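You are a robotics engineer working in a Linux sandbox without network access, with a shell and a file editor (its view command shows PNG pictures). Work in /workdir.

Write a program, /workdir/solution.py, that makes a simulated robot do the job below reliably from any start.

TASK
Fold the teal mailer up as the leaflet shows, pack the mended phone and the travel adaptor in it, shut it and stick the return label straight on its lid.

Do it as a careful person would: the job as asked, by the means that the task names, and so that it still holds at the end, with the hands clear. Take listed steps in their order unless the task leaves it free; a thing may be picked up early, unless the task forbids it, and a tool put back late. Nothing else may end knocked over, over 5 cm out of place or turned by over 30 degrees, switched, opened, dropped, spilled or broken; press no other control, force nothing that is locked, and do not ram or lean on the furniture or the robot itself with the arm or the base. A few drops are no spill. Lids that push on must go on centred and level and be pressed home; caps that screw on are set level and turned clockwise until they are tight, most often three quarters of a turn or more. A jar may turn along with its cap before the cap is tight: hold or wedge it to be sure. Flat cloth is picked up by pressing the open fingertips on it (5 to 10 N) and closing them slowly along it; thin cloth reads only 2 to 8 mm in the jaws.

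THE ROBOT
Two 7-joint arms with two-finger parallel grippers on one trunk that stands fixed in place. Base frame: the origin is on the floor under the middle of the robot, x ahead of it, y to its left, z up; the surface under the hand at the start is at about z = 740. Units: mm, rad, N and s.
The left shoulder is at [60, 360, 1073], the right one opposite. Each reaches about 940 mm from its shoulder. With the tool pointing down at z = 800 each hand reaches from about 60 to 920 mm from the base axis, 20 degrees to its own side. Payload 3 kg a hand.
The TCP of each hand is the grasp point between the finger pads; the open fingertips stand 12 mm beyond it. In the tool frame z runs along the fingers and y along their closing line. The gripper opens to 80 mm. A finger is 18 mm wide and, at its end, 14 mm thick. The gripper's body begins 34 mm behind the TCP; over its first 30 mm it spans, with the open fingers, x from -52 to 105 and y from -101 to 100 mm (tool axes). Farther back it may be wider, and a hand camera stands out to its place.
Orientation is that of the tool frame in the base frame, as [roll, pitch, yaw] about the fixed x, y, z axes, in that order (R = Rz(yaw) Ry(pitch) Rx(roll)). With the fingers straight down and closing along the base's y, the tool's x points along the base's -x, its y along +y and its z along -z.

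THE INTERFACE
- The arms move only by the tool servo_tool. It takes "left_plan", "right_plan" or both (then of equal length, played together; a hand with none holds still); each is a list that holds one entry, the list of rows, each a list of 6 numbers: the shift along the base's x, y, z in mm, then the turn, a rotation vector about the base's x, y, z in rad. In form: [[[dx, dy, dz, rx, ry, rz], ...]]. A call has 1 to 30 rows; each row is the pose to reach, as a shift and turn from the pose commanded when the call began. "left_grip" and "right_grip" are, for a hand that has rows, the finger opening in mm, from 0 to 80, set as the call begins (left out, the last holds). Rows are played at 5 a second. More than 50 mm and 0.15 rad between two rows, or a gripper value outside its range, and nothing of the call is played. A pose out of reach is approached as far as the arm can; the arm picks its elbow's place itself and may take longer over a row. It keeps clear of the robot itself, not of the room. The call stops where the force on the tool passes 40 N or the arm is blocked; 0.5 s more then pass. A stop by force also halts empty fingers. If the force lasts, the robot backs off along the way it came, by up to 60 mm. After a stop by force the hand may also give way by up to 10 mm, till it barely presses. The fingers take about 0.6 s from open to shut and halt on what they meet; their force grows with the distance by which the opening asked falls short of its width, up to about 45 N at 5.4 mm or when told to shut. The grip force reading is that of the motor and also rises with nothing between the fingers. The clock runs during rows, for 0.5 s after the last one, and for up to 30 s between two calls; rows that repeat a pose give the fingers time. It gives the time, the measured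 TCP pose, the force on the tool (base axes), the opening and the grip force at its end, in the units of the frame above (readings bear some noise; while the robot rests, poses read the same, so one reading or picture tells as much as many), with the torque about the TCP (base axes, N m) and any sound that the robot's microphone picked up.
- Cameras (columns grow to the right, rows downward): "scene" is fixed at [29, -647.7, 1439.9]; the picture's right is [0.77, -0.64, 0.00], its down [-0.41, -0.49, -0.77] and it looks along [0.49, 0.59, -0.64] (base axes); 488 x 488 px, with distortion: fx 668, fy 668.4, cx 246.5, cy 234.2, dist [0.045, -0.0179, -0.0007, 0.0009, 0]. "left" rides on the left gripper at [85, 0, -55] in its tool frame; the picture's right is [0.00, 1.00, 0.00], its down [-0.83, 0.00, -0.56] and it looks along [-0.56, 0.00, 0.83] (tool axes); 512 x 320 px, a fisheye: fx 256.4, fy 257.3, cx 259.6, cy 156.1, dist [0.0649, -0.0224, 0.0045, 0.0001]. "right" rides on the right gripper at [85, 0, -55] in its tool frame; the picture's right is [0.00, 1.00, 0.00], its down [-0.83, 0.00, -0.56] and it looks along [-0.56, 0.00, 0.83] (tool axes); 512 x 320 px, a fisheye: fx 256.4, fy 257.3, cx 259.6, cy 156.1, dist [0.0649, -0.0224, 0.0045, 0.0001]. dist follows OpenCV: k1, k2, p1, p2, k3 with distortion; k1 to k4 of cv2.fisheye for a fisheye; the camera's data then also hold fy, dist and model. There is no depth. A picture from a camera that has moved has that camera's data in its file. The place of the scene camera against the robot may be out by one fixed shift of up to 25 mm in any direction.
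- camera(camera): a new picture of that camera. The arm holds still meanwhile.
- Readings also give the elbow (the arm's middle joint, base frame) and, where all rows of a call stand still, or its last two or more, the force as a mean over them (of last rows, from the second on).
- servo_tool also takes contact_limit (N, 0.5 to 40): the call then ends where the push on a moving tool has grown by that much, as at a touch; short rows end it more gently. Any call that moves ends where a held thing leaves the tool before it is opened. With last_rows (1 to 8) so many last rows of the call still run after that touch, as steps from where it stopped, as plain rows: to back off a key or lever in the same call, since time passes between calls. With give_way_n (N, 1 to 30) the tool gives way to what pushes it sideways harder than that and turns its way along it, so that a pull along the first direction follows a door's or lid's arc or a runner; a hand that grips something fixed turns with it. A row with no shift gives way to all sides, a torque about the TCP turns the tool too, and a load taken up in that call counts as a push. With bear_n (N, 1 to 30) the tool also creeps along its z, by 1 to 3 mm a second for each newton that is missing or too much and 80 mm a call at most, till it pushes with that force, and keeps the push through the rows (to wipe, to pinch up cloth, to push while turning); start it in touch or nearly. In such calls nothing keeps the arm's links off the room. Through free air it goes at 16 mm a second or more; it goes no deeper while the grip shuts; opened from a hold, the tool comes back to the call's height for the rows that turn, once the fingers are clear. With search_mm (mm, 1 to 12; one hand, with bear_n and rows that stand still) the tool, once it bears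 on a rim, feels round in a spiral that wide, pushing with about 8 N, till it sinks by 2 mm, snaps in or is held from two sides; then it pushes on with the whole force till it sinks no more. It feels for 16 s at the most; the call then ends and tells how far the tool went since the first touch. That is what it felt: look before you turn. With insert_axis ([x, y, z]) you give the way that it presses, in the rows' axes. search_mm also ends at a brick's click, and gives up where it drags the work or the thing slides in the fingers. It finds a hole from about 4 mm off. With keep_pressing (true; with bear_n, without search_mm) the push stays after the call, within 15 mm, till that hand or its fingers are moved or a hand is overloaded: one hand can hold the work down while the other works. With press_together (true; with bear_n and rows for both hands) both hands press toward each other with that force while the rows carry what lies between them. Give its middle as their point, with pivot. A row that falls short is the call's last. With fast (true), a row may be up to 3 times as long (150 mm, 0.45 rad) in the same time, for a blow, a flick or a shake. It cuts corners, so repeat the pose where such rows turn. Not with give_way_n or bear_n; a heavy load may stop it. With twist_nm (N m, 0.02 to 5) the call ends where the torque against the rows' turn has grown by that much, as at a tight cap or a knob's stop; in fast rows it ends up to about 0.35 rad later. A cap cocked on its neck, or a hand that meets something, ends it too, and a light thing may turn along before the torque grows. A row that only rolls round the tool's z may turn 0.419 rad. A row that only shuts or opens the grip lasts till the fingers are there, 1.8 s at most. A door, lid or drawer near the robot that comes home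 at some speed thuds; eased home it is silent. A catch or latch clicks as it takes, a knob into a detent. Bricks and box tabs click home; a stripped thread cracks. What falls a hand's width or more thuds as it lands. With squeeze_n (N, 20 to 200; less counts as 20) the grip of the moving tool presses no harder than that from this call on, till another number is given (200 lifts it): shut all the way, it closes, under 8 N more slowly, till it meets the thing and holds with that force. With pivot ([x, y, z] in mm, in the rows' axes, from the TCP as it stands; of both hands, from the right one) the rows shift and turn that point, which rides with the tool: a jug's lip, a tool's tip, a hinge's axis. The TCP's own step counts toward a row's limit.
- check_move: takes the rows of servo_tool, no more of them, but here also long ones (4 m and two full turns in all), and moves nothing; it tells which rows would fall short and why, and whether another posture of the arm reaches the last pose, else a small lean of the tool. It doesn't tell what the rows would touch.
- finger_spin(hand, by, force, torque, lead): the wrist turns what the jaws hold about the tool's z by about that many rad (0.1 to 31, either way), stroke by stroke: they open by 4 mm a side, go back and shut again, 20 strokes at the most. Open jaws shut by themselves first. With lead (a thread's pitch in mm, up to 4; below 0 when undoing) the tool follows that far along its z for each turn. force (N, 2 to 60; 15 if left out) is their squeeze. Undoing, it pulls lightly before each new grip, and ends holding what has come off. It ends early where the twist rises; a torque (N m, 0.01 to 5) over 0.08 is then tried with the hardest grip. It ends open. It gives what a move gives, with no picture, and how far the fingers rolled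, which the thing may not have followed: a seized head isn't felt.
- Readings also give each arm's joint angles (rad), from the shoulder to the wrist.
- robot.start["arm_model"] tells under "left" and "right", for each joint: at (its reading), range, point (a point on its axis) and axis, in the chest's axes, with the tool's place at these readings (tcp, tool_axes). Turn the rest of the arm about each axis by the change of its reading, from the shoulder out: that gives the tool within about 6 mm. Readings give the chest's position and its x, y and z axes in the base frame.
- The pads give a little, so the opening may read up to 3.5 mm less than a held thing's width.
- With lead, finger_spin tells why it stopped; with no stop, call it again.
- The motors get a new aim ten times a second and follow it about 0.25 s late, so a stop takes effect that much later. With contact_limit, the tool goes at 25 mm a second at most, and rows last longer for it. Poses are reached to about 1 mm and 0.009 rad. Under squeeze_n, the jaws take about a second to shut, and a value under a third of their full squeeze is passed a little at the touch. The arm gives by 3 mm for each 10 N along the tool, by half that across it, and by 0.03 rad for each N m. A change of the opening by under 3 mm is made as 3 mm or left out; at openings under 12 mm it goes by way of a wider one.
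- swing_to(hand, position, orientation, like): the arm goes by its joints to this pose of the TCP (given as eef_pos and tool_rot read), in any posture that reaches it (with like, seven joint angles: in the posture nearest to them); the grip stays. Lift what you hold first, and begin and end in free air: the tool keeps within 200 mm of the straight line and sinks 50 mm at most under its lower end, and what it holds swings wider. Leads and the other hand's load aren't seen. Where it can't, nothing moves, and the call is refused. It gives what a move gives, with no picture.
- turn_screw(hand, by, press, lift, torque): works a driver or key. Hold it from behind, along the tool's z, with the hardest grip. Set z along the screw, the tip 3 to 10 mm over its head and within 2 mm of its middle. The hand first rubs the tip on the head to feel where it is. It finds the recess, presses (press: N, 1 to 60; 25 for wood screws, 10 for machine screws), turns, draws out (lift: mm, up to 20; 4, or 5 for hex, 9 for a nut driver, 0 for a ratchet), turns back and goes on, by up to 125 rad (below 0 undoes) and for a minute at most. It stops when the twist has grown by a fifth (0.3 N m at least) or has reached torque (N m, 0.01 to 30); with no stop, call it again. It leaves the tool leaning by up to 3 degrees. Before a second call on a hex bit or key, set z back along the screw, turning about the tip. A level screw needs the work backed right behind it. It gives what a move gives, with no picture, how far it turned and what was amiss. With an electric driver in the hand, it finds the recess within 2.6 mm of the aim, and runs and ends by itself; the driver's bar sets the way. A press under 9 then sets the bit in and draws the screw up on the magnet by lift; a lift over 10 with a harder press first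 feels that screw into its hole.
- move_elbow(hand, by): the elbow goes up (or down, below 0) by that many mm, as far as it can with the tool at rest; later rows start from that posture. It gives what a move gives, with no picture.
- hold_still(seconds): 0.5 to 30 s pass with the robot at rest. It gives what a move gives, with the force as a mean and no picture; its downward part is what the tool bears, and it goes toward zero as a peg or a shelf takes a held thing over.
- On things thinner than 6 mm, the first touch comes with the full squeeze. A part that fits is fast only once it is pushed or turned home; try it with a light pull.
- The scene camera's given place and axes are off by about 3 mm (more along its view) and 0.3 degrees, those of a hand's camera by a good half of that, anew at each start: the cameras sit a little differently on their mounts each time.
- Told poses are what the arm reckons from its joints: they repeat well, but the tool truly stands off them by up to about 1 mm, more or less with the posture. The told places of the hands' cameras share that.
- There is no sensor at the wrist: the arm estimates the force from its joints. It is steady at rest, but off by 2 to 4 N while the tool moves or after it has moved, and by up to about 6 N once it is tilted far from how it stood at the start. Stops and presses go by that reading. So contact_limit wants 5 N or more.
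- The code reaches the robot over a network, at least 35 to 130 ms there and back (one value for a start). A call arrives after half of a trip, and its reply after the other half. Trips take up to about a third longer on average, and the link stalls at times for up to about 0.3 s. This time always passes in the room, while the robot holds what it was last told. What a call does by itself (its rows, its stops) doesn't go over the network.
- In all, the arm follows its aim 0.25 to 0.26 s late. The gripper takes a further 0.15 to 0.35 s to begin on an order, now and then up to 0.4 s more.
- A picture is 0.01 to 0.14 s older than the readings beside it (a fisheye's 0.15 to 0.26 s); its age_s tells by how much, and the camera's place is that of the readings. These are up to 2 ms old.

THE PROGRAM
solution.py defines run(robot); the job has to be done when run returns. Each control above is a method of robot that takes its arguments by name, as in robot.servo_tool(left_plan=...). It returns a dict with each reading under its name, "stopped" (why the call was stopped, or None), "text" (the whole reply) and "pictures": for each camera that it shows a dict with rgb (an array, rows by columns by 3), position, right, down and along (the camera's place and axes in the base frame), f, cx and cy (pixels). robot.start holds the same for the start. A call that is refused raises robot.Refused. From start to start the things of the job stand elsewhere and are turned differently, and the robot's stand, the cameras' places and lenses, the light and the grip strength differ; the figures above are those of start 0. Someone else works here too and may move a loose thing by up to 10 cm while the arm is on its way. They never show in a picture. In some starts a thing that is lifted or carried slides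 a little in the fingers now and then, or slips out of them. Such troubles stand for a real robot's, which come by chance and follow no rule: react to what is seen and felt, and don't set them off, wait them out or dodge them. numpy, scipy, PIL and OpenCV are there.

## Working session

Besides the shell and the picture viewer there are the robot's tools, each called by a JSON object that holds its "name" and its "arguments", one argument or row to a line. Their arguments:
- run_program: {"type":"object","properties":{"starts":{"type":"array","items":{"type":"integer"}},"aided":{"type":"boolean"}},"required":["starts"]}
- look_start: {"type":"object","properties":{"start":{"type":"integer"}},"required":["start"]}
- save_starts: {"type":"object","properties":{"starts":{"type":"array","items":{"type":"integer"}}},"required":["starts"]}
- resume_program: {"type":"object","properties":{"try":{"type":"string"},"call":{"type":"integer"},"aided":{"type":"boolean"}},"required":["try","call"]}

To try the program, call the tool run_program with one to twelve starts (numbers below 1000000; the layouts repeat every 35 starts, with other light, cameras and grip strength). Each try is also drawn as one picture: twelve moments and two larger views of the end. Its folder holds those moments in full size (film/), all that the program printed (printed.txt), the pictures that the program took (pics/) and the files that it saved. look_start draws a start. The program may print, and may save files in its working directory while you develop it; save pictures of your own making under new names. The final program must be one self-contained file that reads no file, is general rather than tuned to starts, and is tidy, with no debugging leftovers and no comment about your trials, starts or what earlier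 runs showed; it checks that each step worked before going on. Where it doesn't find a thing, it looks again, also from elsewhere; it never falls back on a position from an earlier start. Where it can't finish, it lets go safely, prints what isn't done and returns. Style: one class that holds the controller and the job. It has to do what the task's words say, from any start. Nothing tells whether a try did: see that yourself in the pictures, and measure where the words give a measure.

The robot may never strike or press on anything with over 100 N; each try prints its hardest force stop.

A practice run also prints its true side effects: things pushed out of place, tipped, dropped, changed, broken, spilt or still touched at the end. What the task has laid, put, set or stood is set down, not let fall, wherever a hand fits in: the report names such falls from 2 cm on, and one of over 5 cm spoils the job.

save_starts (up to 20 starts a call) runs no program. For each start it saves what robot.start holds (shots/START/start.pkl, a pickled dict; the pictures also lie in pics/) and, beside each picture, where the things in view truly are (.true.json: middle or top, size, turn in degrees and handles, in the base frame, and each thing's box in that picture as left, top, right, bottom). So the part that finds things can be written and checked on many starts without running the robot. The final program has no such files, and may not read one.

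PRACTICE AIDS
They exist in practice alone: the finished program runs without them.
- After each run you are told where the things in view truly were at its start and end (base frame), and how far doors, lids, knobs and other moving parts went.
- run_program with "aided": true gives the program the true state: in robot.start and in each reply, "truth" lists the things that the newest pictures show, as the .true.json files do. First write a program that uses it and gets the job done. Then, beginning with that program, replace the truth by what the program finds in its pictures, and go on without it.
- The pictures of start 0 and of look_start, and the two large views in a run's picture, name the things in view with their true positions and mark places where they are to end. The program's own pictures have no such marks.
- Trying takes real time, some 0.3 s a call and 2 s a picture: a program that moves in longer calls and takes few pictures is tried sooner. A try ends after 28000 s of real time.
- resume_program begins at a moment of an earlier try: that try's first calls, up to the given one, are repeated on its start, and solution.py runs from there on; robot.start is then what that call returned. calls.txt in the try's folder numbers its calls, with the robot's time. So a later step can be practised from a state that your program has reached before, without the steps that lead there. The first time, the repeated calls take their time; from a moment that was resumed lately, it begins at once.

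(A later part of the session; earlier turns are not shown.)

```bash
cd /workdir && cat job.py
```

```text
FRONT=at(0,-51.5,1.5)@rz(180)
def panel(C,x,a,r,cam,lean=0): return C@rx(a)@at(x,r,0)@rx(-90)@ry(lean)@tool(cam)
def tipped(b): return at(0,51.5,1.5)@rx(-b)@at(0,-51.5,-1.5)
SWING=[(10,84,2),(20,78,2),(32,68,3),(45,57,3),(58,46,4),(70,36,4),(82,26,4),(95,15,4),(108,5,4)]
PRESS=[(118,1,14),(128,0,22),(139,0,29)]
class Job(Ctl,Postures,Bring):
    edge=380; wy=100; verbose=False
    def A(s,tag='',cam='scene'):
        if s.local or s.verbose: s.ang(cam,tag=str(tag)+' '+' '.join(f"{h[0]}F{np.linalg.norm(s.last[h+'_ft_force']):.0f}w{s.last[h+'_width']:.0f}" for h in SIDE))
    def move(s,h,T,w=None,**kw): return s.go(**{h:T},grip={} if w is None else {h:w},**kw)
    def jaws(s,h,w,hold=3): return s.go(grip={h:w},hold=hold)
    def up(s,h,dz,w=None): s.move(h,at(0,0,dz)@s.here(h),w)
    def back(s,h,d,w=None): s.move(h,s.here(h)@at(0,0,-d),w)
    def home(s,h): s.reach(h,[inv(s.box)@at(540,-SIDE[h]*300+s.wy/2,980)@tool(180)])
    def sense(s,cam='scene'): s.ang(cam,tag='sense'); s.frame()
    def setup(s):
        s.edge,s.wy=397,68; s.frame(); P=lambda n:at(*s.th[n]['centre'][:2],740)@rz(s.th[n]['yaw'])
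        s.things={'feeder':(P('return label')@at(0,39,0),V(60,72),True),'phone':(P('mended phone'),V(29,60),False),'adaptor':(P('travel adaptor'),V(21,23),False)}
        for k in range(4):
            if np.abs(s.box-at(s.edge+79,s.wy,740)@rz(-90)).max()>0.05: s.slide(*s.stroke()); s.A('slid')
        s.home('right')
    def pin(s,h,T,force=16):
        P=lambda z:at(0,0,z)@T; s.reach(h,[P(9)],0)
        free=s.last[h+'_ft_force'][2]; s.move(h,P(-1.5),step=3); s.move(h,P(-1.5-np.clip((force-s.last[h+'_ft_force'][2]+free)/3,0,5)),step=1.5); s.A('pinned')
    def front(s):
        h='right'; s.pin('left',put((-70,10,0),tool(0,30),(-9,0,12))); G=lambda a:panel(FRONT,-50,a,52.5,180); R=G(45).copy(); R[:3,3]=0
        under=lambda u,z:put((FRONT@V(-50,62.5+u,z,1))[:3],R,(0,22,-10))
        s.reach(h,[under(45,60),under(45,-7),G(45),G(115)],44); s.move(h,[under(45,-7),under(2,-7)],step=20)
        s.move(h,G(45),step=10); s.jaws(h,0); s.A('shut'); s.home('left')
        s.move(h,[G(a) for a in range(49,125,5)],astep=6); s.A("bent"); s.move(h,[G(a) for a in range(120,79,-10)])
        d=at(0,50,0); s.move(h,d@G(80)); s.box=s.box@d
        s.move(h,[G(73),G(66)]); s.jaws(h,30); s.back(h,60); s.A('free'); s.home(h)
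    def wall(s,side,a,x=64,lean=20,r=46): return mirror(panel(FRONT,x,a,r,0,lean),-side)
    def hold_front(s,h,G,w=66,then=[]):
        out=at(0,-14*(w>50),0)
        s.reach(h,[at(0,0,50)@out@G,G]+then,w); s.move(h,[at(0,0,-4)@out@G],step=20); s.A('round')
        s.move(h,[at(0,0,-2)@out@G,at(0,0,-1)@G],0,step=5,hold=2); s.A('held')
    def drop_front(s,h):
        G=s.here(h); s.jaws(h,22,1); s.move(h,[at(0,-26,0)@G],step=8); s.jaws(h,50,1); s.move(h,at(0,-26,50)@G); s.sense()
    def place(s,x): return inv(s.box)@at(x,s.wy,740)@rz(-90)
    def rear(s):
        s.wy=80
        h,o='right','left'; G=lambda b,a,y=0,z=-2:at(0,y,z)@tipped(b)@s.wall(1,a); P=s.place(max(s.edge-30,430))
        s.hold_front(h,s.wall(1,88),66,[P@G(0,84)]+[P@G(*w) for w in SWING+PRESS]); s.move(h,P@G(0,84,0,0),step=25); s.box=s.box@P; s.A('carried')
        s.pin(o,mirror(put((45,195,0),rx(-12)@tool(0,-20),(9,0,12)),-1),20)
        s.move(h,[G(*w) for w in SWING],step=12,astep=6); s.A('swung')
        s.up(o,20); T=s.here(o); s.move(o,[at(-60,30,10)@T,at(-140,30,100)@T]); s.home(o); s.A('alone')
        s.move(h,[G(*w) for w in PRESS],step=12,astep=6); s.A('pressed')
        s.wait(9); s.box=s.box@at(0,25,0); s.move(h,[G(130,4),G(115,12),G(100,20),G(85,29,0,2),G(72,36,0,5)],step=20); s.A('eased')
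        P=s.place(530); s.move(h,[P@G(b,90-0.75*b,0,5) for b in range(72,-1,-12)]+[P@G(0,91,0,-1)],step=25); s.box=s.box@P; s.A('down')
    side=1
    def wait(s,t): s.n+=1; s.last=s.r.hold_still(seconds=t)
    def tip(s,p,lean,cam=180,yaw=0): return mirror(put(p[:3],rz(yaw)@ry(lean)@tool(cam)),s.side)
    def prod(s,x,y,z,front=0,out=0): return mirror(put((x,y,z),ry(out)@rx(front)@tool(270)),s.side)
    def ear(s,k,a):
        hinge=at(0,51.5*k,1.5)@rx(-2*(k>0))@at(84.9,0,0)@rz(-k*a)
        return mirror(hinge@put((34,0,30),ry(36)@tool(0) if k>0 else ry(3)@tool(180)),s.side)
    def crease(s,h,k):
        E=lambda a:s.ear(k,a); y=3+24*k; P=lambda x,z=28:s.prod(x,y,z,12,20)
        s.move(h,E(0),step=15); s.A('astride'); s.jaws(h,0); s.A('shut'); s.move(h,[E(a) for a in range(10,91,10)],astep=6); s.A('90')
        s.jaws(h,26); s.move(h,[P(72),P(41)],step=8,hold=25); s.A('bent'); s.move(h,[P(74),P(90,85)],step=20); s.A('up')
    def ears(s,h):
        s.side=SIDE[h]; E=s.ear
        s.reach(h,[at(0,0,55)@E(-1,0),E(-1,90),s.prod(41,-21,28,12,20)],30); s.crease(h,-1)
        s.reach(h,[at(s.side*55,0,40)@E(1,0),E(1,0),E(1,45),E(1,90),s.prod(41,27,28,12,20)],46); s.crease(h,1)
    def carry(s,h,wy): s.wy=wy; P=s.place(530); s.move(h,P@s.here(h),step=20); s.box=s.box@P
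    def earsR(s): s.carry('left',140); s.ears('right')
    def earsL(s): s.ears('left')
    def let_go(s,h): s.jaws(h,30); T=s.here(h); s.move(h,[at(0,-8,30)@T,at(0,-40,70)@T]); s.sense()
    def swap(s): s.hold_front('left',s.wall(-1,90,58,17),40); s.let_go('right')
    def scoop(s,h='right'):
        s.side=SIDE[h]; o=OTHER[h]; G=s.here(o); T=lambda x,y,z:mirror(put((x,y,z),rx(40)@tool(90)),s.side)
        s.reach(h,[T(208,-70,70),T(205,-20,30),T(131,-30,98)],0,z=900); s.go(**{h:T(208,-70,32),o:at(0,15,62)@G},step=15)
        s.move(h,[T(208,-15,30),T(206,-15,42)],step=15)
        s.go(**{h:T(203,-30,48),o:G},step=15); s.A('level')
        s.move(h,[T(195,-30,58),T(179,-30,74),T(157,-30,90),T(131,-30,98),T(104,-30,98)],step=15,hold=20); s.A('raised')
        s.move(h,[T(131,-30,98),T(165,-30,80),T(175,-85,80),T(175,-85,150)],step=25); s.sense(); s.A('free')
    def swap2(s): s.hold_front('right',s.wall(1,90,35,0),40); s.let_go('left')
    def wedge(s,a,roll,w=62):
        p=at(-88,51.5,1.5)@rx(a-90)@V(0,-38,50.8,1); return put(p[:3],rx(-roll)@mirror(ry(78)@tool(180),-1),(-9,-w/2-14,0))
    def vee(s):
        h='left'; W=s.wedge; press=dict(bear_n=20,insert_axis=[0,0,-1])
        s.reach(h,[at(-50,0,8)@W(64,16),at(0,0,8)@W(64,16),W(90,0)],62); s.move(h,at(0,0,7)@W(64,16),step=15); s.A('over')
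        s.move(h,[W(64,16)]*2+[W(a,16) for a in range(66,91,2)]+[W(90,0)],step=3,astep=3,hold=3,**press); s.A('dragged')
        s.move(h,at(0,3,-1.5)@s.here(h),46,hold=6,keep_pressing=True,**press); s.A('clamped'); s.let_go('right')
    def roll(s,h='right'):
        s.side=SIDE[h]; P=lambda x,z,out=0:s.prod(x,-10,z,4,out)
        s.reach(h,[P(225,45,35),P(131,98),P(73,64),P(85,22)],0); s.move(h,[P(195,55,35),P(165,80,28),P(135,97,14),P(106,100)],step=15); s.A('upright')
        s.move(h,[P(92,98),P(78,92),P(73,76)],step=8); s.A('over'); s.move(h,P(73,66),step=4); s.A(66)
    def loose(s,h,T,w=None,**kw):
        for k in range(3):
            try: return s.move(h,T,w,**kw)
            except Halt as e:
                if 'held thing' not in str(e): raise
    def latch(s,h='right'):
        N=lambda x,z:s.prod(x,-10,z)
        s.move(h,N(73,64),60,step=2,hold=3); s.A('open'); s.move(h,N(73,28),step=6); s.A('down')
        for w,x in((36,78),(20,82),(0,85)): s.loose(h,N(x,28),w,step=2,hold=4); s.A(w); s.fine()
    def seat(s,h='right'):
        N=lambda x,z,o=0:s.prod(x,-10,z,0,o)
        s.loose(h,N(85,28),14,hold=4); s.loose(h,N(84.5,20),step=2); s.A('touch'); s.fine(); s.loose(h,N(85,20),10,hold=5); s.A('w10'); s.fine()
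        for z in(17,14,11):
            s.loose(h,N(85,z),step=1.5); click='click' in s.last['text']; s.A(z); s.fine()
        s.loose(h,N(85,22),30,hold=3); s.A('open'); s.fine(); s.up(h,70); s.A('up',h); s.fine()
    def unvee(s):
        h='left'; T=s.pose(h); s.cmd[h]=T; T=s.here(h); s.move(h,at(0,-3,3)@T,58,hold=3); s.move(h,[at(-30,-3,12)@T,at(-60,-3,60)@T]); s.sense(); s.home('left')
    def hold2(s): s.hold_front('right',s.wall(1,90,58,17,50),40); s.carry('right',80)
    def scoopL(s): s.scoop('left')
    def rollL(s): s.roll('left')
    def latchL(s): s.latch('left')
    def seatL(s): s.seat('left')
    def open_lid(s):
        h='left'; P=lambda y,z:put((-40,y,z),ry(-8)@tool(180))
        s.reach(h,[P(-62,76),P(10,76),P(10,28)],0); s.move(h,[P(-20,76),P(10,70),P(10,28)],step=10,hold=20); s.A('back'); s.move(h,[P(10,70),P(-10,110)],step=15); s.A('open')
    def pack(s,name,G,path,width):
        h='left'
        for k in range(2):
            t=s.th[name]; P=inv(s.box)@at(*t['centre'][:2],740)@rz(t['yaw'])
            P=min((P@rz(a)@G for a in(90,270)),key=lambda T:abs(wrap(yaw_of(s.box@T)-130)))
            s.reach(h,[at(0,0,60)@P,P],80); s.A('look',h)
            if np.abs(V(*s.th[name]['centre'])-t['centre']).max()<2: break
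        s.move(h,P,step=15); s.jaws(h,0); s.A('shut'); s.up(h,60)
        s.reach(h,[at(0,0,70)@path[0]]+path); s.move(h,path,step=12); s.A('in'); s.jaws(h,width+3,4); s.A('free'); s.sense(h); print(inv(s.box)@np.r_[s.th[name]['centre'],1]); s.up(h,90); s.A('up')
    def phone(s):
        G=put((-47,0,6),ry(-12)@tool(180)); Q=lambda x,z:put((x,0,z),ry(4)@tool(180))
        s.pack('mended phone',G,[Q(-72,88),Q(-50,74),Q(-50,37)],57)
    def adaptor(s):
        s.pack('travel adaptor',put((0,0,12),tool(180)),[put((-35,4,z),tool(180)) for z in(85,32)],46)
    def lid(s,L): return at(0,51.5,64.5)@rx(90+L)
    def hem(s,h,C,R,L0,L1,w=56):
        R=s.lid(L1)@C@R; R[:3,3]=0; front=np.sign(R[:3,1]@s.lid(L1)[:3,2])*(w/2+7)
        T=lambda L,v,d:mirror(put((s.lid(L)@C@V(0,v,d,1))[:3],R,(0,front,12)),SIDE[h])
        path=[T(L0,75,-16),T(L0,33,-16),T((L0+L1)/2,33,-5)]+[T(L1,*p) for p in((33,5),(24,22),(8,32),(-8,33),(-22,30))]
        s.reach(h,path,w); s.move(h,path[1:4],step=12); s.A('behind'); s.move(h,path[4:],step=8); s.A('over')
        s.loose(h,T(L1,-22,33),0,hold=40); s.A('squeezed')
    def wing(s,h,L0,L1):
        s.hem(h,at(76.9,58,0)@rz(-90),rz(18)@rx(-90)@tool(180),L0,L1); s.loose(h,s.here(h),64,hold=3); s.back(h,70); s.A('free')
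    def wingL(s): s.wing('left',-52,-4)
    def swap3(s): s.hold_front('left',s.wall(-1,90,35,0,53),36); s.let_go('right')
    def wingR(s): s.wing('right',-35,-4)
    def flap(s): s.hem('right',at(50,99.6,0),rz(-15)@rx(-90)@tool(0),-35,0)
    def fine(s):
        h='right' if s.side>0 else 'left'
        print('      ',np.round([s.th[f'teal mailer {h} '+n]['now'] for n in('outer wall','wall top','inner wall')],1),s.last[h+'_width'],s.last.get(h+'_grasp_force'),(inv(s.box)@s.pose(h)@V(0,0,12,1))[:3],s.last['text'][-60:] if s.local else '')
STAGES=['setup','front','rear','earsL','swap','earsR','scoop','swap2','vee','roll','latch','seat','unvee','hold2','scoopL','rollL','latchL','seatL','open_lid','phone','adaptor','wingL','swap3','wingR','flap']
```

```bash
cd /workdir && cat arms.py bring.py mk.py o.sh oo.sh off.py vis.py
```

```text
SIDE={'left':-1,'right':1}; OTHER={'left':'right','right':'left'}
def between(a,b,t):
    T=turn(Rot.from_matrix(b[:3,:3]@a[:3,:3].T).as_rotvec()*t)@a; T[:3,3]=a[:3,3]+(b-a)[:3,3]*t; return T
def apart(a,b): return np.linalg.norm((a-b)[:3,3]),np.degrees(Rot.from_matrix(b[:3,:3]@a[:3,:3].T).magnitude())
class Postures:
    def links(s,h,Q):
        m=s.model[h]; T=np.tile(s.chest,(len(Q),1,1)); P=[]; A=[]; S=np.tile(np.eye(4),(len(Q),1,1))
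        for q,q0,p,a in zip(Q.T,m['at'],np.array(m['point']),np.array(m['axis'])):
            P.append(T[:,:3,:3]@p+T[:,:3,3]); A.append(T[:,:3,:3]@a)
            S[:,:3,:3]=Rot.from_rotvec(np.outer(q-q0,a)).as_matrix(); S[:,:3,3]=p-S[:,:3,:3]@p; T=T@S
        return T[:,:3,:3]@m['tcp']+T[:,:3,3],T[:,:3,:3]@np.array(m['tool_axes']).T,np.stack(P,1),np.stack(A,1)
    def track(s,h,Q,T,rounds):
        for i in range(rounds):
            p,R,P,A=s.links(h,Q); e=np.c_[(T[:3,3]-p)/400,Rot.from_matrix(T[:3,:3]@R.swapaxes(1,2)).as_rotvec()]
            J=np.concatenate([np.cross(A,p[:,None]-P)/400,A],2); d=(J@np.linalg.solve(J.swapaxes(1,2)@J+1e-3*np.eye(6),e[...,None]))[...,0]
            Q=Q+d*np.minimum(1,0.4/(np.abs(d).max(1,keepdims=True)+1e-9))
        return Q,np.linalg.norm(e,axis=1)
    def balls(s,h,Q):
        p,R,P,A=s.links(h,Q); e,w,z=P[:,3],P[:,4],R[:,:,2]
        return np.stack([e,(e+w)/2,(e+3*w)/4,w,w-70*A[:,5],w-45*A[:,5]+(e-w)/3,p-235*z,p-150*z],1)
    def postures(s,h,path):
        low,high=np.array(s.model[h]['range']).T; now=np.array(s.last[h+'_joint angles']); rng=np.random.default_rng(0)
        Q=np.vstack([now,V(0.3,0.2,0.1,2.2,0,0.7,-0.7)+rng.normal(0,1,(150,7))*V(1,.6,1,.2,.9,.5,1.6)]); Q=s.track(h,Q,path[0],30)[0]
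        Q=Q0=(Q-(low+high)/2+np.pi)%(2*np.pi)-np.pi+(low+high)/2; margin=np.full(len(Q),0.4); out=np.full(len(Q),330.); free=np.full(len(Q),60.)
        other=s.balls(OTHER[h],np.array([s.last[OTHER[h]+'_joint angles']]))[0]
        for a,b in zip(path[:1]+path,path):
            d,t=apart(a,b); n=int(max(d/40,t/8))+1
            for k in range(n):
                Q,miss=s.track(h,Q,between(a,b,(k+1)/n),3); B=s.balls(h,Q); elbow=B[:,0]; room=np.minimum(Q-low-0.35*np.eye(7)[3],high-Q)
                margin=np.minimum(margin,room.min(1)-20*np.maximum(miss-0.005,0)); y=-SIDE[h]*elbow[:,1]
                out=np.min([out,y,880-y,elbow[:,2]-850],0)
                free=np.min([free,np.linalg.norm(B[:,:,None]-other,axis=3).min((1,2))-110,B[:,:6,2].min(1)-805],0)
        score=margin+out/600+free/100-0.03*np.linalg.norm(Q0-now,axis=1); order=np.argsort(-score)
        s.note=f'{h} margin {margin[order[0]]:.2f} out {out[order[0]]:.0f} free {free[order[0]]:.0f} {np.round(Q0[order[0]],2).tolist()}'
        return Q0[order]
    def rise(s,h,z=950):
        if s.cmd[h][2,3]<z-1: s.move(h,at(0,0,z-s.cmd[h][2,3])@s.cmd[h],world=True)
    def reach(s,h,path,w=None,z=950):
        path=[s.box@T for T in path]; top=at(0,0,max(z-path[0][2,3],0))@path[0]; s.rise(h,z)
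        for out in(0,100,200):
            stage=at(0,-SIDE[h]*out,out/4)@top; Q=s.postures(h,[stage,top]+path); print('   ',s.note)
            try: s.swing(h,stage,Q[0]); break
            except s.r.Refused as e: s.n-=1; print('    refused',e)
        s.move(h,[top,path[0]],w,world=True)
def wrap(a): return (a+180)%360-180
def yaw_of(T): return np.degrees(np.arctan2(T[1,0],T[0,0]))
def along(points,step=15):
    P=np.array(points,float); return np.vstack([np.linspace(a,b,int(np.linalg.norm(b-a)/step)+2)[:-1] for a,b in zip(P,np.roll(P,-1,0))])
HALF=[(0,-114),(86,-114),(107,-112),(132,-100),(132,-53),(151.3,-53),(151.3,-48.5),(219.5,-45.5),(219.5,45.5),(151.3,48.5),(151.3,53),(132,53),(132,100),(107,112),(85,116),(100,126),(115,141),(130,160),(130,189),(78,206),(78,214),(71.5,214),(71.5,270),(0,270)]
OUTLINE=along(HALF+[(-x,y) for x,y in HALF[-2:0:-1]])
HAND=np.vstack([along([(-28,-102),(28,-102),(28,102),(-28,102)],25),along([(28,-20),(107,-20),(107,20),(28,20)],25)])
MID=at(0,42,0)
def spread(T,P): return P@np.swapaxes(T[...,:2,:2],-1,-2)+T[...,None,:2,3]
def gap(P,T,half):
    q=np.abs((P-T[:2,3])@T[:2,:2])-half
    return np.linalg.norm(np.maximum(q,0),axis=-1)+np.minimum(q.max(-1),0)
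def nook(x,y,cam,slack,z=0):
    hx,hy=(8.8,13) if cam%180==0 else (13,8.8)
    return put((x+np.sign(x)*(hx+slack),y+np.sign(y)*(hy+slack),z),tool(cam))
class Bring:
    def stroke(s):
        a=s.box@MID; goal=V(s.edge+121,s.wy); spot=goal+[65,0]; rest=wrap(-90-yaw_of(a)); here=a[:2,3]; best=None
        turns={rest if abs(rest)<100 else 0}|{d*k for d in(np.sign(rest),) for k in range(0,100,15) if k<abs(rest)}
        ends=[goal,spot,here,(here+spot)/2]+[spot+d for d in((-30,0),(25,0),(0,40),(-30,40))]
        cost=lambda t,e:abs(rest-t)+(0.1*np.linalg.norm(e-goal) if abs(rest-t)<1e-6 else 15+0.1*np.linalg.norm(e-spot))
        for t,e in sorted(((t,e) for t in turns for e in ends),key=lambda c:cost(*c)):
            if abs(t)+np.linalg.norm(e-here)<1e-6: continue
            P=np.array([at(*(e-here)*u)@a@rz(t*u)@inv(MID) for u in np.linspace(0,1,9)]); O=spread(P,OUTLINE)
            if any((g:=gap(O,T,half).min(1)).min()<min(8,g[0]-1) for T,half,tall in s.things.values()): continue
            for side in(1,-1):
                for far in((-132,53),(-78,206)):
                    pair=sorted([(side*132,-53),(side*far[0],far[1])],key=lambda c:-(P[4]@V(*c,0,1))[1]); plan={}; tips=[]; worth=0
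                    for h,c in zip(('left','right'),pair):
                        ways=[]
                        for cam in(0,90,180,270):
                            G=P@nook(*c,cam,6); p=G[:,:2,3]; az=(yaw_of(P[4])+cam)%360+V(-t,t)/2; d=np.linalg.norm(p-[60,-360*SIDE[h]],axis=1)
                            if np.abs(az-180-20*SIDE[h]).max()>100 or d.max()>790 or d.min()<340 or p[:,0].min()<s.edge: continue
                            if any(gap(spread(G,HAND) if tall else p,T,half).min()<(10 if tall else 26) for T,half,tall in s.things.values()): continue
                            ways.append((np.abs(az-180-10*SIDE[h]).max(),cam))
                        if ways: plan[h]=(*c,min(ways)[1]); tips.append(p)
                    if len(plan)==2 and (worth:=(tips[0]-tips[1])[:,1].min())>130 and (best is None or worth>best[0]): best=worth,plan,P
            if best: return best[1:]
    def slide(s,plan,P):
        low={h:0 for h in plan}; G=lambda slack,z:{h:nook(*c,slack,z+low[h]) for h,c in plan.items()}
        s.go(**G(7,120),grip={'left':0,'right':0}); s.go(**G(7,8)); s.go(**G(7,-0.7),step=2.5)
        low={h:s.pose(h)[2,3]-752 for h in plan}; s.go(**G(7,1)); s.go(**G(1,1),step=4)
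        s.go(**{h:[p@g for p in P] for h,g in G(1,1).items()},world=True,step=20,astep=6); s.box=P[-1]
        s.go(**{h:[G(5,2)[h],G(5,120)[h]] for h in plan})
"""python3 mk.py first last [run]  : builds solution.py for stages first..last (state from that run's folder)"""
import sys,glob,pickle,base64
first,last=sys.argv[1:3]; src=''.join(open(f).read() for f in('ctl.py','arms.py','bring.py','job.py')); state=None
if len(sys.argv)>3:
    d=glob.glob(f'runs/{int(sys.argv[3]):03d}_*')[0]; raw=open(f'{d}/{sys.argv[4] if len(sys.argv)>4 else first}.pkl','rb').read()
    if len(sys.argv)>5: st=pickle.loads(raw); st['n']=int(sys.argv[5]); del st['cmd']; raw=pickle.dumps(st)
    state=base64.b64encode(raw).decode()
    print('resume',d.split('/')[1],'call',pickle.loads(raw)['n'])
open('solution.py','w').write(src+f'''
import pickle,base64,traceback
STATE={state!r}
def run(robot):
    b=Job(robot); b.verbose=True
    if STATE: b.__dict__.update(pickle.loads(base64.b64decode(STATE)))
    try:
        for k in range(STAGES.index({first!r}),len(STAGES)+1):
            name=STAGES[k] if k<len(STAGES) else 'end'
            pickle.dump({{n:v for n,v in b.__dict__.items() if n not in('r','last')}},open(name+'.pkl','wb'))
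            if k>STAGES.index({last!r}): break
            print('==',name,b.n,round(b.last['clock'])); getattr(b,name)()
    except Halt as e: print('HALT',e,[l for l in traceback.format_exc().split('\\n') if 'line' in l][1][-30:]); b.st('left','right'); b.ang('scene')
    finally: pickle.dump(LOG,open('log.pkl','wb'))
''')
#!/bin/bash
python3 off.py "$@" 2>&1 | sed -E 's/ [lr](fe|be|I|T|W|O)=-?[0-3]\b//g; s/ L=-?[0-3]\b//; s/ [lr][FH]:[0-9]\b//g; s/l:j[0-9] (0\.[3-9]|1\.)[0-9]+ //; s/r:j[0-9] (0\.[3-9]|1\.)[0-9]+ //; s/ +/ /g' | cut -c1-230
#!/bin/bash
./o.sh "$@" | sed -E 's/ [lr](fe|be|I|T|O)=(8[5-9]|9[0-5])\b//g' | grep -v "^ \[\|free 60" | cut -c1-200
"""python3 off.py first last [az,el ...] : runs stages of job.py offline, from cached states"""
import sys,pickle,os; from sim import *
src=open('ctl.py').read()+open('arms.py').read()+open('bring.py').read()+open('job.py').read(); exec(src)
def play(i,j,edge=380,wy=100,save=True,tweak=None):
    if i==1: r=Sim(pos=(edge+114-35,wy),edge=edge); b=Job(r); b.frame(); b.edge=edge; b.wy=wy
    else: r,d=pickle.load(open(f'v/st{i}.pkl','rb')); b=Job.__new__(Job); b.__dict__.update(d); b.r=r
    r.cards='CARDS' in os.environ; r.frames=[]; r.mute=tuple(f'{h}pad{f}~{p}' for h in'<>' for f in'ab' for p in'FK')
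    if tweak: tweak(r,b)
    try:
        for k in range(i,j+1):
            print('==',STAGES[k]); getattr(b,STAGES[k])()
            if save: fr=r.frames; r.frames=[]; pickle.dump((r,{n:v for n,v in b.__dict__.items() if n!='r'}),open(f'v/st{k+1}.pkl','wb')); r.frames=fr
    except Halt as e: b.ang(tag='HALT '+str(e))
    return r,b
if __name__=='__main__':
    r,b=play(int(sys.argv[1]),int(sys.argv[2])); views=[tuple(map(float,a.split(','))) for a in sys.argv[3:]]
    if views: r.film('v/m1.png',[v[:2] for v in views],(b.box@V(0,views[0][3] if len(views[0])>3 else 40,70,1))[:3],scale=views[0][2] if len(views[0])>2 else .8,cols=4)
import numpy as np, cv2, pickle, json
from PIL import Image, ImageDraw
def project(c,P):
    P=np.asarray(P,float); d=P-np.asarray(c['position'])
    x=d@np.asarray(c['right']); y=d@np.asarray(c['down']); z=d@np.asarray(c['along'])
    k=c['dist']
    if c['model']=='fisheye':
        r=np.hypot(x,y)+1e-9; t=np.arctan2(r,z); t2=t*t
        td=t*(1+t2*(k[0]+t2*(k[1]+t2*(k[2]+t2*k[3]))))
        u,v=x/r*td,y/r*td
    else:
        a,b=x/z,y/z; r2=a*a+b*b; g=1+r2*(k[0]+r2*(k[1]+r2*k[4]))
        u=a*g+2*k[2]*a*b+k[3]*(r2+2*a*a); v=b*g+k[2]*(r2+2*b*b)+2*k[3]*a*b
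    return np.stack([c['cx']+c['f']*u,c['cy']+c['fy']*v],-1)
def ortho(c,o,ex,ey,xr,yr,res=0.5):
    xs=np.arange(xr[0],xr[1],res); ys=np.arange(yr[1],yr[0],-res)
    X,Y=np.meshgrid(xs,ys)
    P=np.asarray(o,float)+X[...,None]*np.asarray(ex)+Y[...,None]*np.asarray(ey)
    uv=project(c,P).astype(np.float32)
    return cv2.remap(c['rgb'],uv[...,0],uv[...,1],cv2.INTER_CUBIC)
def grid(im,xr,yr,res,step=20):
    I=Image.fromarray(im); d=ImageDraw.Draw(I,'RGBA')
    for x in range(int(np.ceil(xr[0]/step))*step,int(xr[1]),step):
        u=(x-xr[0])/res; d.line([(u,0),(u,I.height)],fill=(255,255,0,50)); d.text((u+2,2),str(x),fill=(255,0,0))
    for y in range(int(np.ceil(yr[0]/step))*step,int(yr[1]),step):
        v=(yr[1]-y)/res; d.line([(0,v),(I.width,v)],fill=(255,255,0,50)); d.text((2,v),str(y),fill=(255,0,0))
    return np.array(I)
def loadpic(f):
    c=json.load(open(f[:-4]+'.json')); c['rgb']=np.array(Image.open(f).convert('RGB')); return c
```

View /workdir/start0/pics/000_scene.png

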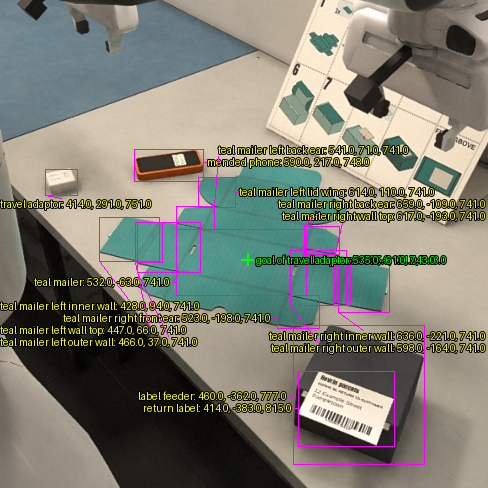

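```bash
cd /workdir && time ./oo.sh 23 24 0,10,1.0,20 -60,35
```

```text
== wingR
[322] behind lF5w3 rF4w56 B=91 F=89 lW=98 L=-5 rW=11 K=2 | base [ 1.6 -1.5 6. ] yaw -92.3 t1 | >finb~rW:4 | gap 27WP
[324] over lF11w3 rF10w56 B=91 F=88 lW=97 L=-8 rW=113 K=2 | base [-4.4 1.3 4.8] yaw -86.9 t2 | <palm~L:11 >finb~rW:17 >padb~rW:1 lF:21 lH:20 rF:20 rH:20 | gap 62PT
[327] squeezed lF14w3 rF17w5 B=91 F=88 lW=97 L=-4 rW=170 | base [-2.8 -0.3 4.4] yaw -88.3 t2 | >finb~rW:11 >pada~L:35 >pada~rW:11 >padb~rW:45 lF:15 lH:15 rF:17 rH:15 
[330] free lF2w3 rF0w64 B=91 F=87 lW=97 L=-21 rW=100 | base [ 2.7 -0.3 3.9] yaw -90.6 t2 | >finb~rW:0 >pada~L:22 >pada~rW:6 >padb~rW:27 lF:13 lH:13 rF:17 rH:16 | gap 
== flap
 right margin 0.40 out 330 free 54 [-0.13, 1.07, 1.01, 1.22, -0.69, 1.11, -0.79]
[335] behind lF5w3 rF5w56 B=91 F=87 lW=98 rW=99 K=8 | base [ 4.8 -1.2 4.5] yaw -92.3 t1 | <palm~L:8 >fina~K:5 >palm~K:9 | gap 32WP
[337] HALT force right 41 B=91 F=87 lW=98 L=4 rW=99 K=85 | base [ 4.6 -2.6 3.5] yaw -92.7 t2 | <palm~K:6 <palm~L:18 >fina~K:33 lF:14 lH:12 rF:42 rH:12 | gap 23WP
real	0m27.012s
user	0m25.970s
sys	0m0.175s
```

View /workdir/v/m1.png

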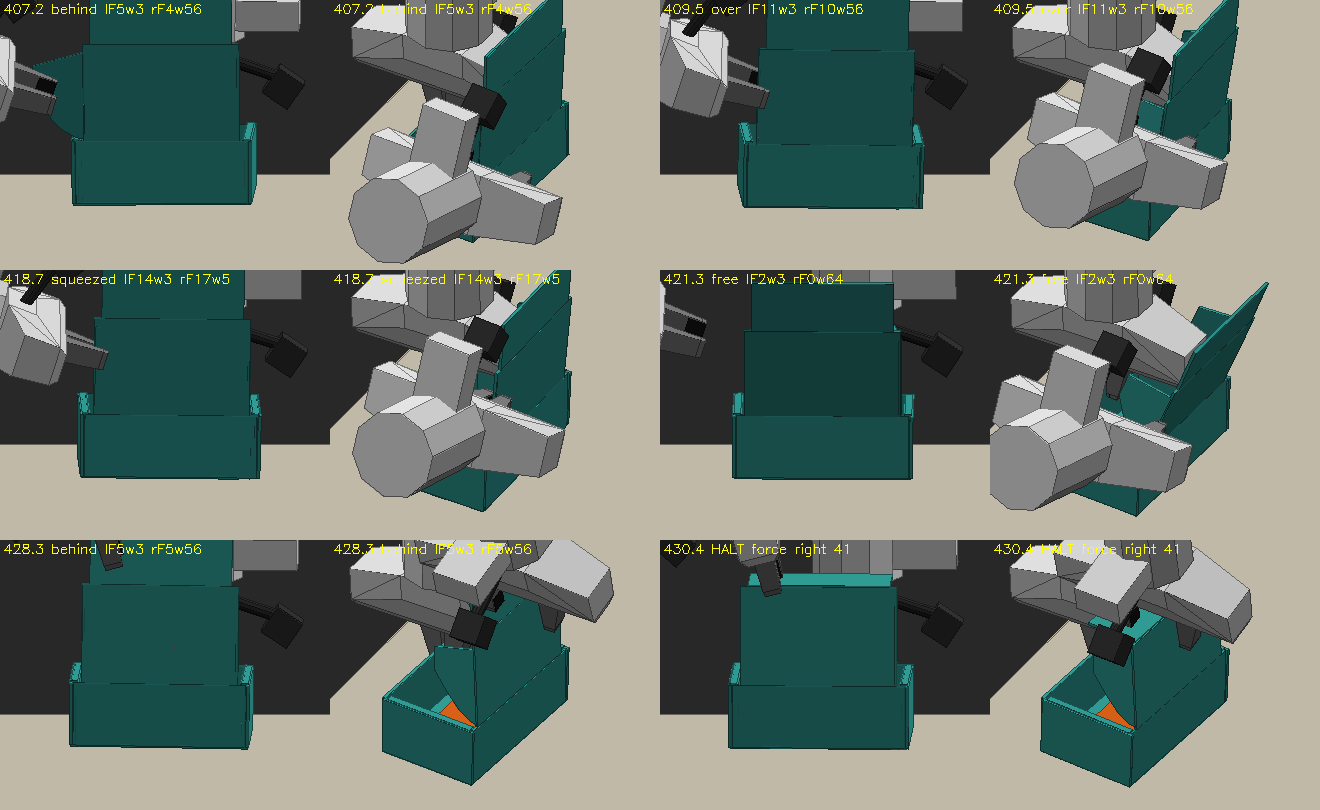

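```bash
cd /workdir && python3 mk.py adaptor wingR 65
```

```text
resume 065_start33 call 285
```

{"name": "resume_program", "arguments": {
  "try": "065_start33",
  "call": 285,
  "aided": true
}}

```text
start 33: the program ran to its end; ended at 532 s after 54 calls; force stops 0; side effects: ret box front is still touched; picture: runs/066_start33/film.png
truly, at the start (base frame, mm): teal mailer middle [545.0, 33.0, 741.0], turned -99.0 degrees; mended phone middle [655.0, 378.0, 748.0], turned 86.0 degrees; teal mailer inside top [549.0, 32.0, 743.0], turned -99.0 degrees; travel adaptor middle [496.0, 517.0, 751.0], turned 148.0 degrees; return label middle [546.0, -275.0, 815.0], turned -81.0 degrees; label feeder middle [596.0, -267.0, 777.0], turned -81.0 degrees; teal mailer right lid wing middle [692.0, -92.0, 741.0], turned to 0.0 degrees (shut 90.0, open 0.0); teal mailer right back ear middle [609.0, -86.0, 741.0], turned to 0.0 degrees (shut 90.0, open 0.0); teal mailer right wall top middle [521.0, -120.0, 741.0], turned to -0.0 degrees (shut 90.0, open 0.0); teal mailer right outer wall middle [526.0, -86.0, 741.0], turned to -0.0 degrees (shut 90.0, open 0.0); teal mailer right inner wall middle [516.0, -154.0, 741.0], turned to -0.0 degrees (shut 90.0, open 0.0); teal mailer lid middle [707.0, 7.0, 741.0], turned to -0.0 degrees (shut 90.0, open 0.0); teal mailer left inner wall middle [574.0, 219.0, 741.0], turned to -0.0 degrees (shut 90.0, open 0.0); teal mailer back wall middle [627.0, 20.0, 741.0], turned to -0.0 degrees (shut 90.0, open 0.0); teal mailer left wall top middle [569.0, 186.0, 741.0], turned to -0.0 degrees (shut 90.0, open 0.0); teal mailer tuck flap middle [784.0, -5.0, 741.0], turned to -0.0 degrees (shut 90.0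, open 0.0)
truly, at the end (base frame, mm): teal mailer middle [529.0, 79.0, 742.0], turned -90.0 degrees; mended phone middle [531.0, 86.0, 751.0], turned 0.0 degrees; teal mailer inside top [533.0, 79.0, 743.0], turned -90.0 degrees; travel adaptor middle [436.0, 477.0, 751.0], turned 149.0 degrees; return label middle [546.0, -275.0, 815.0], turned -81.0 degrees; teal mailer front wall middle [478.0, 79.0, 774.0], turned to 89.7 degrees (shut 90.0, open 0.0); teal mailer right lid wing middle [576.0, 7.0, 859.0], turned to 102.7 degrees (shut 90.0, open 0.0); teal mailer left inner wall middle [530.0, 161.0, 775.0], turned to 92.6 degrees (shut 90.0, open 0.0); teal mailer left wall top middle [530.0, 165.0, 805.0], turned to 86.7 degrees (shut 90.0, open 0.0); teal mailer left outer wall middle [530.0, 168.0, 774.0], turned to 89.6 degrees (shut 90.0, open 0.0); teal mailer back wall middle [581.0, 79.0, 773.0], turned to 90.4 degrees (shut 90.0, open 0.0); teal mailer right wall top middle [530.0, -6.0, 805.0], turned to 89.6 degrees (shut 90.0, open 0.0); teal mailer right front ear middle [501.0, -6.0, 772.0], turned to 89.4 degrees (shut 90.0, open 0.0); teal mailer left lid wing middle [577.0, 151.0, 859.0], turned to 102.2 degrees (shut 90.0, open 0.0); teal mailer right back ear middle [558.0, -6.0, 772.0], turned to 89.4 degrees (shut 90.0, open 0.0); teal mailer right inner wall middle [530.0, -2.0, 774.0], turned to 89.8 degrees (shut 90.0, open 0.0)
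truly, parts that move: teal mailer right lid wing turns from 90 (shut) to 0 (open) degrees: 0 at the start, -4.8 to 172 on the way, 102.7 at the end; teal mailer right back ear turns from 90 (shut) to 0 (open) degrees: 0 at the start, 0 to 89.5 on the way, 89.4 at the end; teal mailer right wall top turns from 90 (shut) to 0 (open) degrees: -0 at the start, -0 to 89.7 on the way, 89.6 at the end; teal mailer right outer wall turns from 90 (shut) to 0 (open) degrees: -0 at the start, -0 to 89.6 on the way, 89.6 at the end; teal mailer right inner wall turns from 90 (shut) to 0 (open) degrees: -0 at the start, -0 to 89.8 on the way, 89.8 at the end; teal mailer lid turns from 90 (shut) to 0 (open) degrees: -0 at the start, -76.2 to -0 on the way, -19.6 at the end; teal mailer left inner wall turns from 90 (shut) to 0 (open) degrees: -0 at the start, -0 to 92.6 on the way, 92.6 at the end; teal mailer back wall turns from 90 (shut) to 0 (open) degrees: -0 at the start, -0 to 91.2 on the way, 90.4 at the end
k lF1w80 rF1w3 B=89 F=90 lfe=89 lI=93 lO=90 lT=87 L=-44 rI=90 rW=-5 rO=90 rT=90 | base [1. 1. 2.] yaw -90.0 t1
[292] shut lF2w0 rF1w3 B=89 F=90 lbe=89 lfe=89 lI=93 lO=90 lT=87 L=-44 rI=90 rW=-5 rO=90 rT=90 | base [1. 1. 2.] yaw -90.0 t1
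    left margin 0.40 out 330 free 24 [-0.32, 0.17, 0.81, 2.26, -0.17, 0.77, -0.97]
[298] in lF5w0 rF1w3 B=89 F=90 lbe=89 lfe=89 lI=93 lW=-3 lO=90 lT=87 L=-71 rO=90 rT=90 | base [1. 1. 2.] yaw -90.0 t1
[300] free lF5w49 rF1w3 B=89 F=90 lbe=89 lfe=89 lI=93 lW=-3 lO=90 lT=87 L=-71 rW=-5 rO=90 rT=90 | base [1. 1. 2.] yaw -90.0 t1
[301] sense B=89 F=90 lbe=89 lfe=89 lI=93 lO=90 lT=87 rbe=89 rfe=89 rI=90 rO=90 rT=90 | base [1. 1. 2.] yaw -90.0 t1
[-397.  -94.   11.    1.]
[303] up lF1w49 rF1w3 F=90 lI=93 lW=-3 lO=90 lT=87 L=-44 rbe=89 rfe=89 rI=90 rO=90 rT=90 | base [0. 0. 2.] yaw -90.0 t1
== wingL 303 468
    left margin 0.40 out 330 free 60 [-0.67, 0.66, 0.66, 1.86, 0.96, 1.17, 0.94]
[308] behind lF4w56 rF1w3 B=91 F=91 lbe=90 lW=15 lO=90 lT=87 L=-7 rbe=90 rfe=90 rI=90 rO=90 rT=90 | base [-1. -1.  5.] yaw -89.0 t2
[310] over lF2w56 rF3w3 F=90 lbe=90 lI=93 lW=119 lO=90 lT=87 L=-26 rbe=90 rfe=89 rI=90 rO=90 rT=90 | base [1. 0. 2.] yaw -90.0 t1
[313] squeezed lF4w5 rF2w3 F=90 lbe=89 lI=93 lW=172 lT=87 L=-5 rbe=89 rfe=89 rI=90 rO=90 rT=90 | base [0. 0. 2.] yaw -90.0 t1
[316] free lF2w64 rF1w3 B=90 F=90 lbe=89 lI=93 lW=103 lO=90 lT=87 rbe=89 rfe=89 rI=90 rO=90 rT=90 | base [0. 0. 2.] yaw -90.0 t1
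== swap3 316 494
    left margin 0.40 out 330 free 11 [-1.05, 0.35, 1.58, 2.4, -0.5, 0.81, -0.68]
[321] round lF2w36 rF2w3 B=90 F=90 lbe=89 lfe=89 lI=93 lO=90 lT=87 rbe=89 rfe=89 rI=90 rO=90 rT=90 | base [0. 0. 2.] yaw -90.0 t1
[323] held lF2w3 rF2w3 F=90 lbe=89 lfe=89 lI=93 lO=90 lT=87 rbe=89 rfe=89 rI=90 rO=90 rT=90 | base [ 0. -1.  2.] yaw -90.0 t1
[326] sense B=90 F=90 lbe=89 lfe=89 lI=93 lW=102 lO=90 lT=87 rfe=89 rI=90 rO=90 rT=90 | base [ 0. -1.  2.] yaw -90.0 t0
== wingR 326 507
    right margin 0.40 out 330 free 60 [-0.61, 0.8, 0.95, 1.9, 0.96, 0.8, 1.01]
[331] behind lF4w3 rF2w56 B=91 F=91 lbe=90 lfe=90 lI=93 lW=102 lO=90 lT=87 rbe=90 rW=13 rT=90 | base [1. 0. 3.] yaw -91.0 t1
[333] over lF2w3 rF2w56 F=90 lbe=89 lfe=89 lI=93 lO=90 lT=87 L=-26 rbe=89 rW=119 rT=90 | base [0. 1. 2.] yaw -90.0 t1
[336] squeezed lF3w3 rF5w5 F=90 lbe=89 lfe=89 lI=93 lO=90 lT=87 L=-5 rbe=89 rW=172 rT=90 | base [1. 1. 2.] yaw -90.0 t1
[339] free lF0w3 rF2w64 B=90 F=90 lbe=90 lfe=89 lI=93 lW=102 lO=90 lT=87 rfe=89 rW=103 rT=90 | base [1. 0. 2.] yaw -90.0 t1
```

```bash
cd /workdir && head -12 runs/066_start33/printed.txt | cut -c1-200; ls runs/066_start33 runs/066_start33/pics | head -60
```

```text
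== adaptor 285 443
    left margin 0.40 out 330 free 60 [-1.04, -0.08, 0.7, 2.49, 0.08, 0.71, -2.54]
[289] look lF1w80 rF1w3 B=89 F=90 lfe=89 lI=93 lO=90 lT=87 L=-44 rI=90 rW=-5 rO=90 rT=90 | base [1. 1. 2.] yaw -90.0 t1
[292] shut lF2w0 rF1w3 B=89 F=90 lbe=89 lfe=89 lI=93 lO=90 lT=87 L=-44 rI=90 rW=-5 rO=90 rT=90 | base [1. 1. 2.] yaw -90.0 t1
    left margin 0.40 out 330 free 24 [-0.32, 0.17, 0.81, 2.26, -0.17, 0.77, -0.97]
[298] in lF5w0 rF1w3 B=89 F=90 lbe=89 lfe=89 lI=93 lW=-3 lO=90 lT=87 L=-71 rO=90 rT=90 | base [1. 1. 2.] yaw -90.0 t1
[300] free lF5w49 rF1w3 B=89 F=90 lbe=89 lfe=89 lI=93 lW=-3 lO=90 lT=87 L=-71 rW=-5 rO=90 rT=90 | base [1. 1. 2.] yaw -90.0 t1
[301] sense B=89 F=90 lbe=89 lfe=89 lI=93 lO=90 lT=87 rbe=89 rfe=89 rI=90 rO=90 rT=90 | base [1. 1. 2.] yaw -90.0 t1
[-397.  -94.   11.    1.]
[303] up lF1w49 rF1w3 F=90 lI=93 lW=-3 lO=90 lT=87 L=-44 rbe=89 rfe=89 rI=90 rO=90 rT=90 | base [0. 0. 2.] yaw -90.0 t1
== wingL 303 468
    left margin 0.40 out 330 free 60 [-0.67, 0.66, 0.66, 1.86, 0.96, 1.17, 0.94]
runs/066_start33:
adaptor.pkl
calls.txt
film
film.png
flap.pkl
log.pkl
pics
printed.txt
solution.py
swap3.pkl
wingL.pkl
wingR.pkl

runs/066_start33/pics:
334_scene.json
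334_scene.png
338_left.json
338_left.png
341_scene.json
341_scene.png
347_scene.json
347_scene.png
349_scene.json
349_scene.png
350_left.json
350_left.png
352_scene.json
352_scene.png
357_scene.json
357_scene.png
359_scene.json
359_scene.png
362_scene.json
362_scene.png
365_scene.json
365_scene.png
370_scene.json
370_scene.png
372_scene.json
372_scene.png
375_scene.json
375_scene.png
380_scene.json
380_scene.png
382_scene.json
382_scene.png
385_scene.json
385_scene.png
388_scene.json
388_scene.png
```

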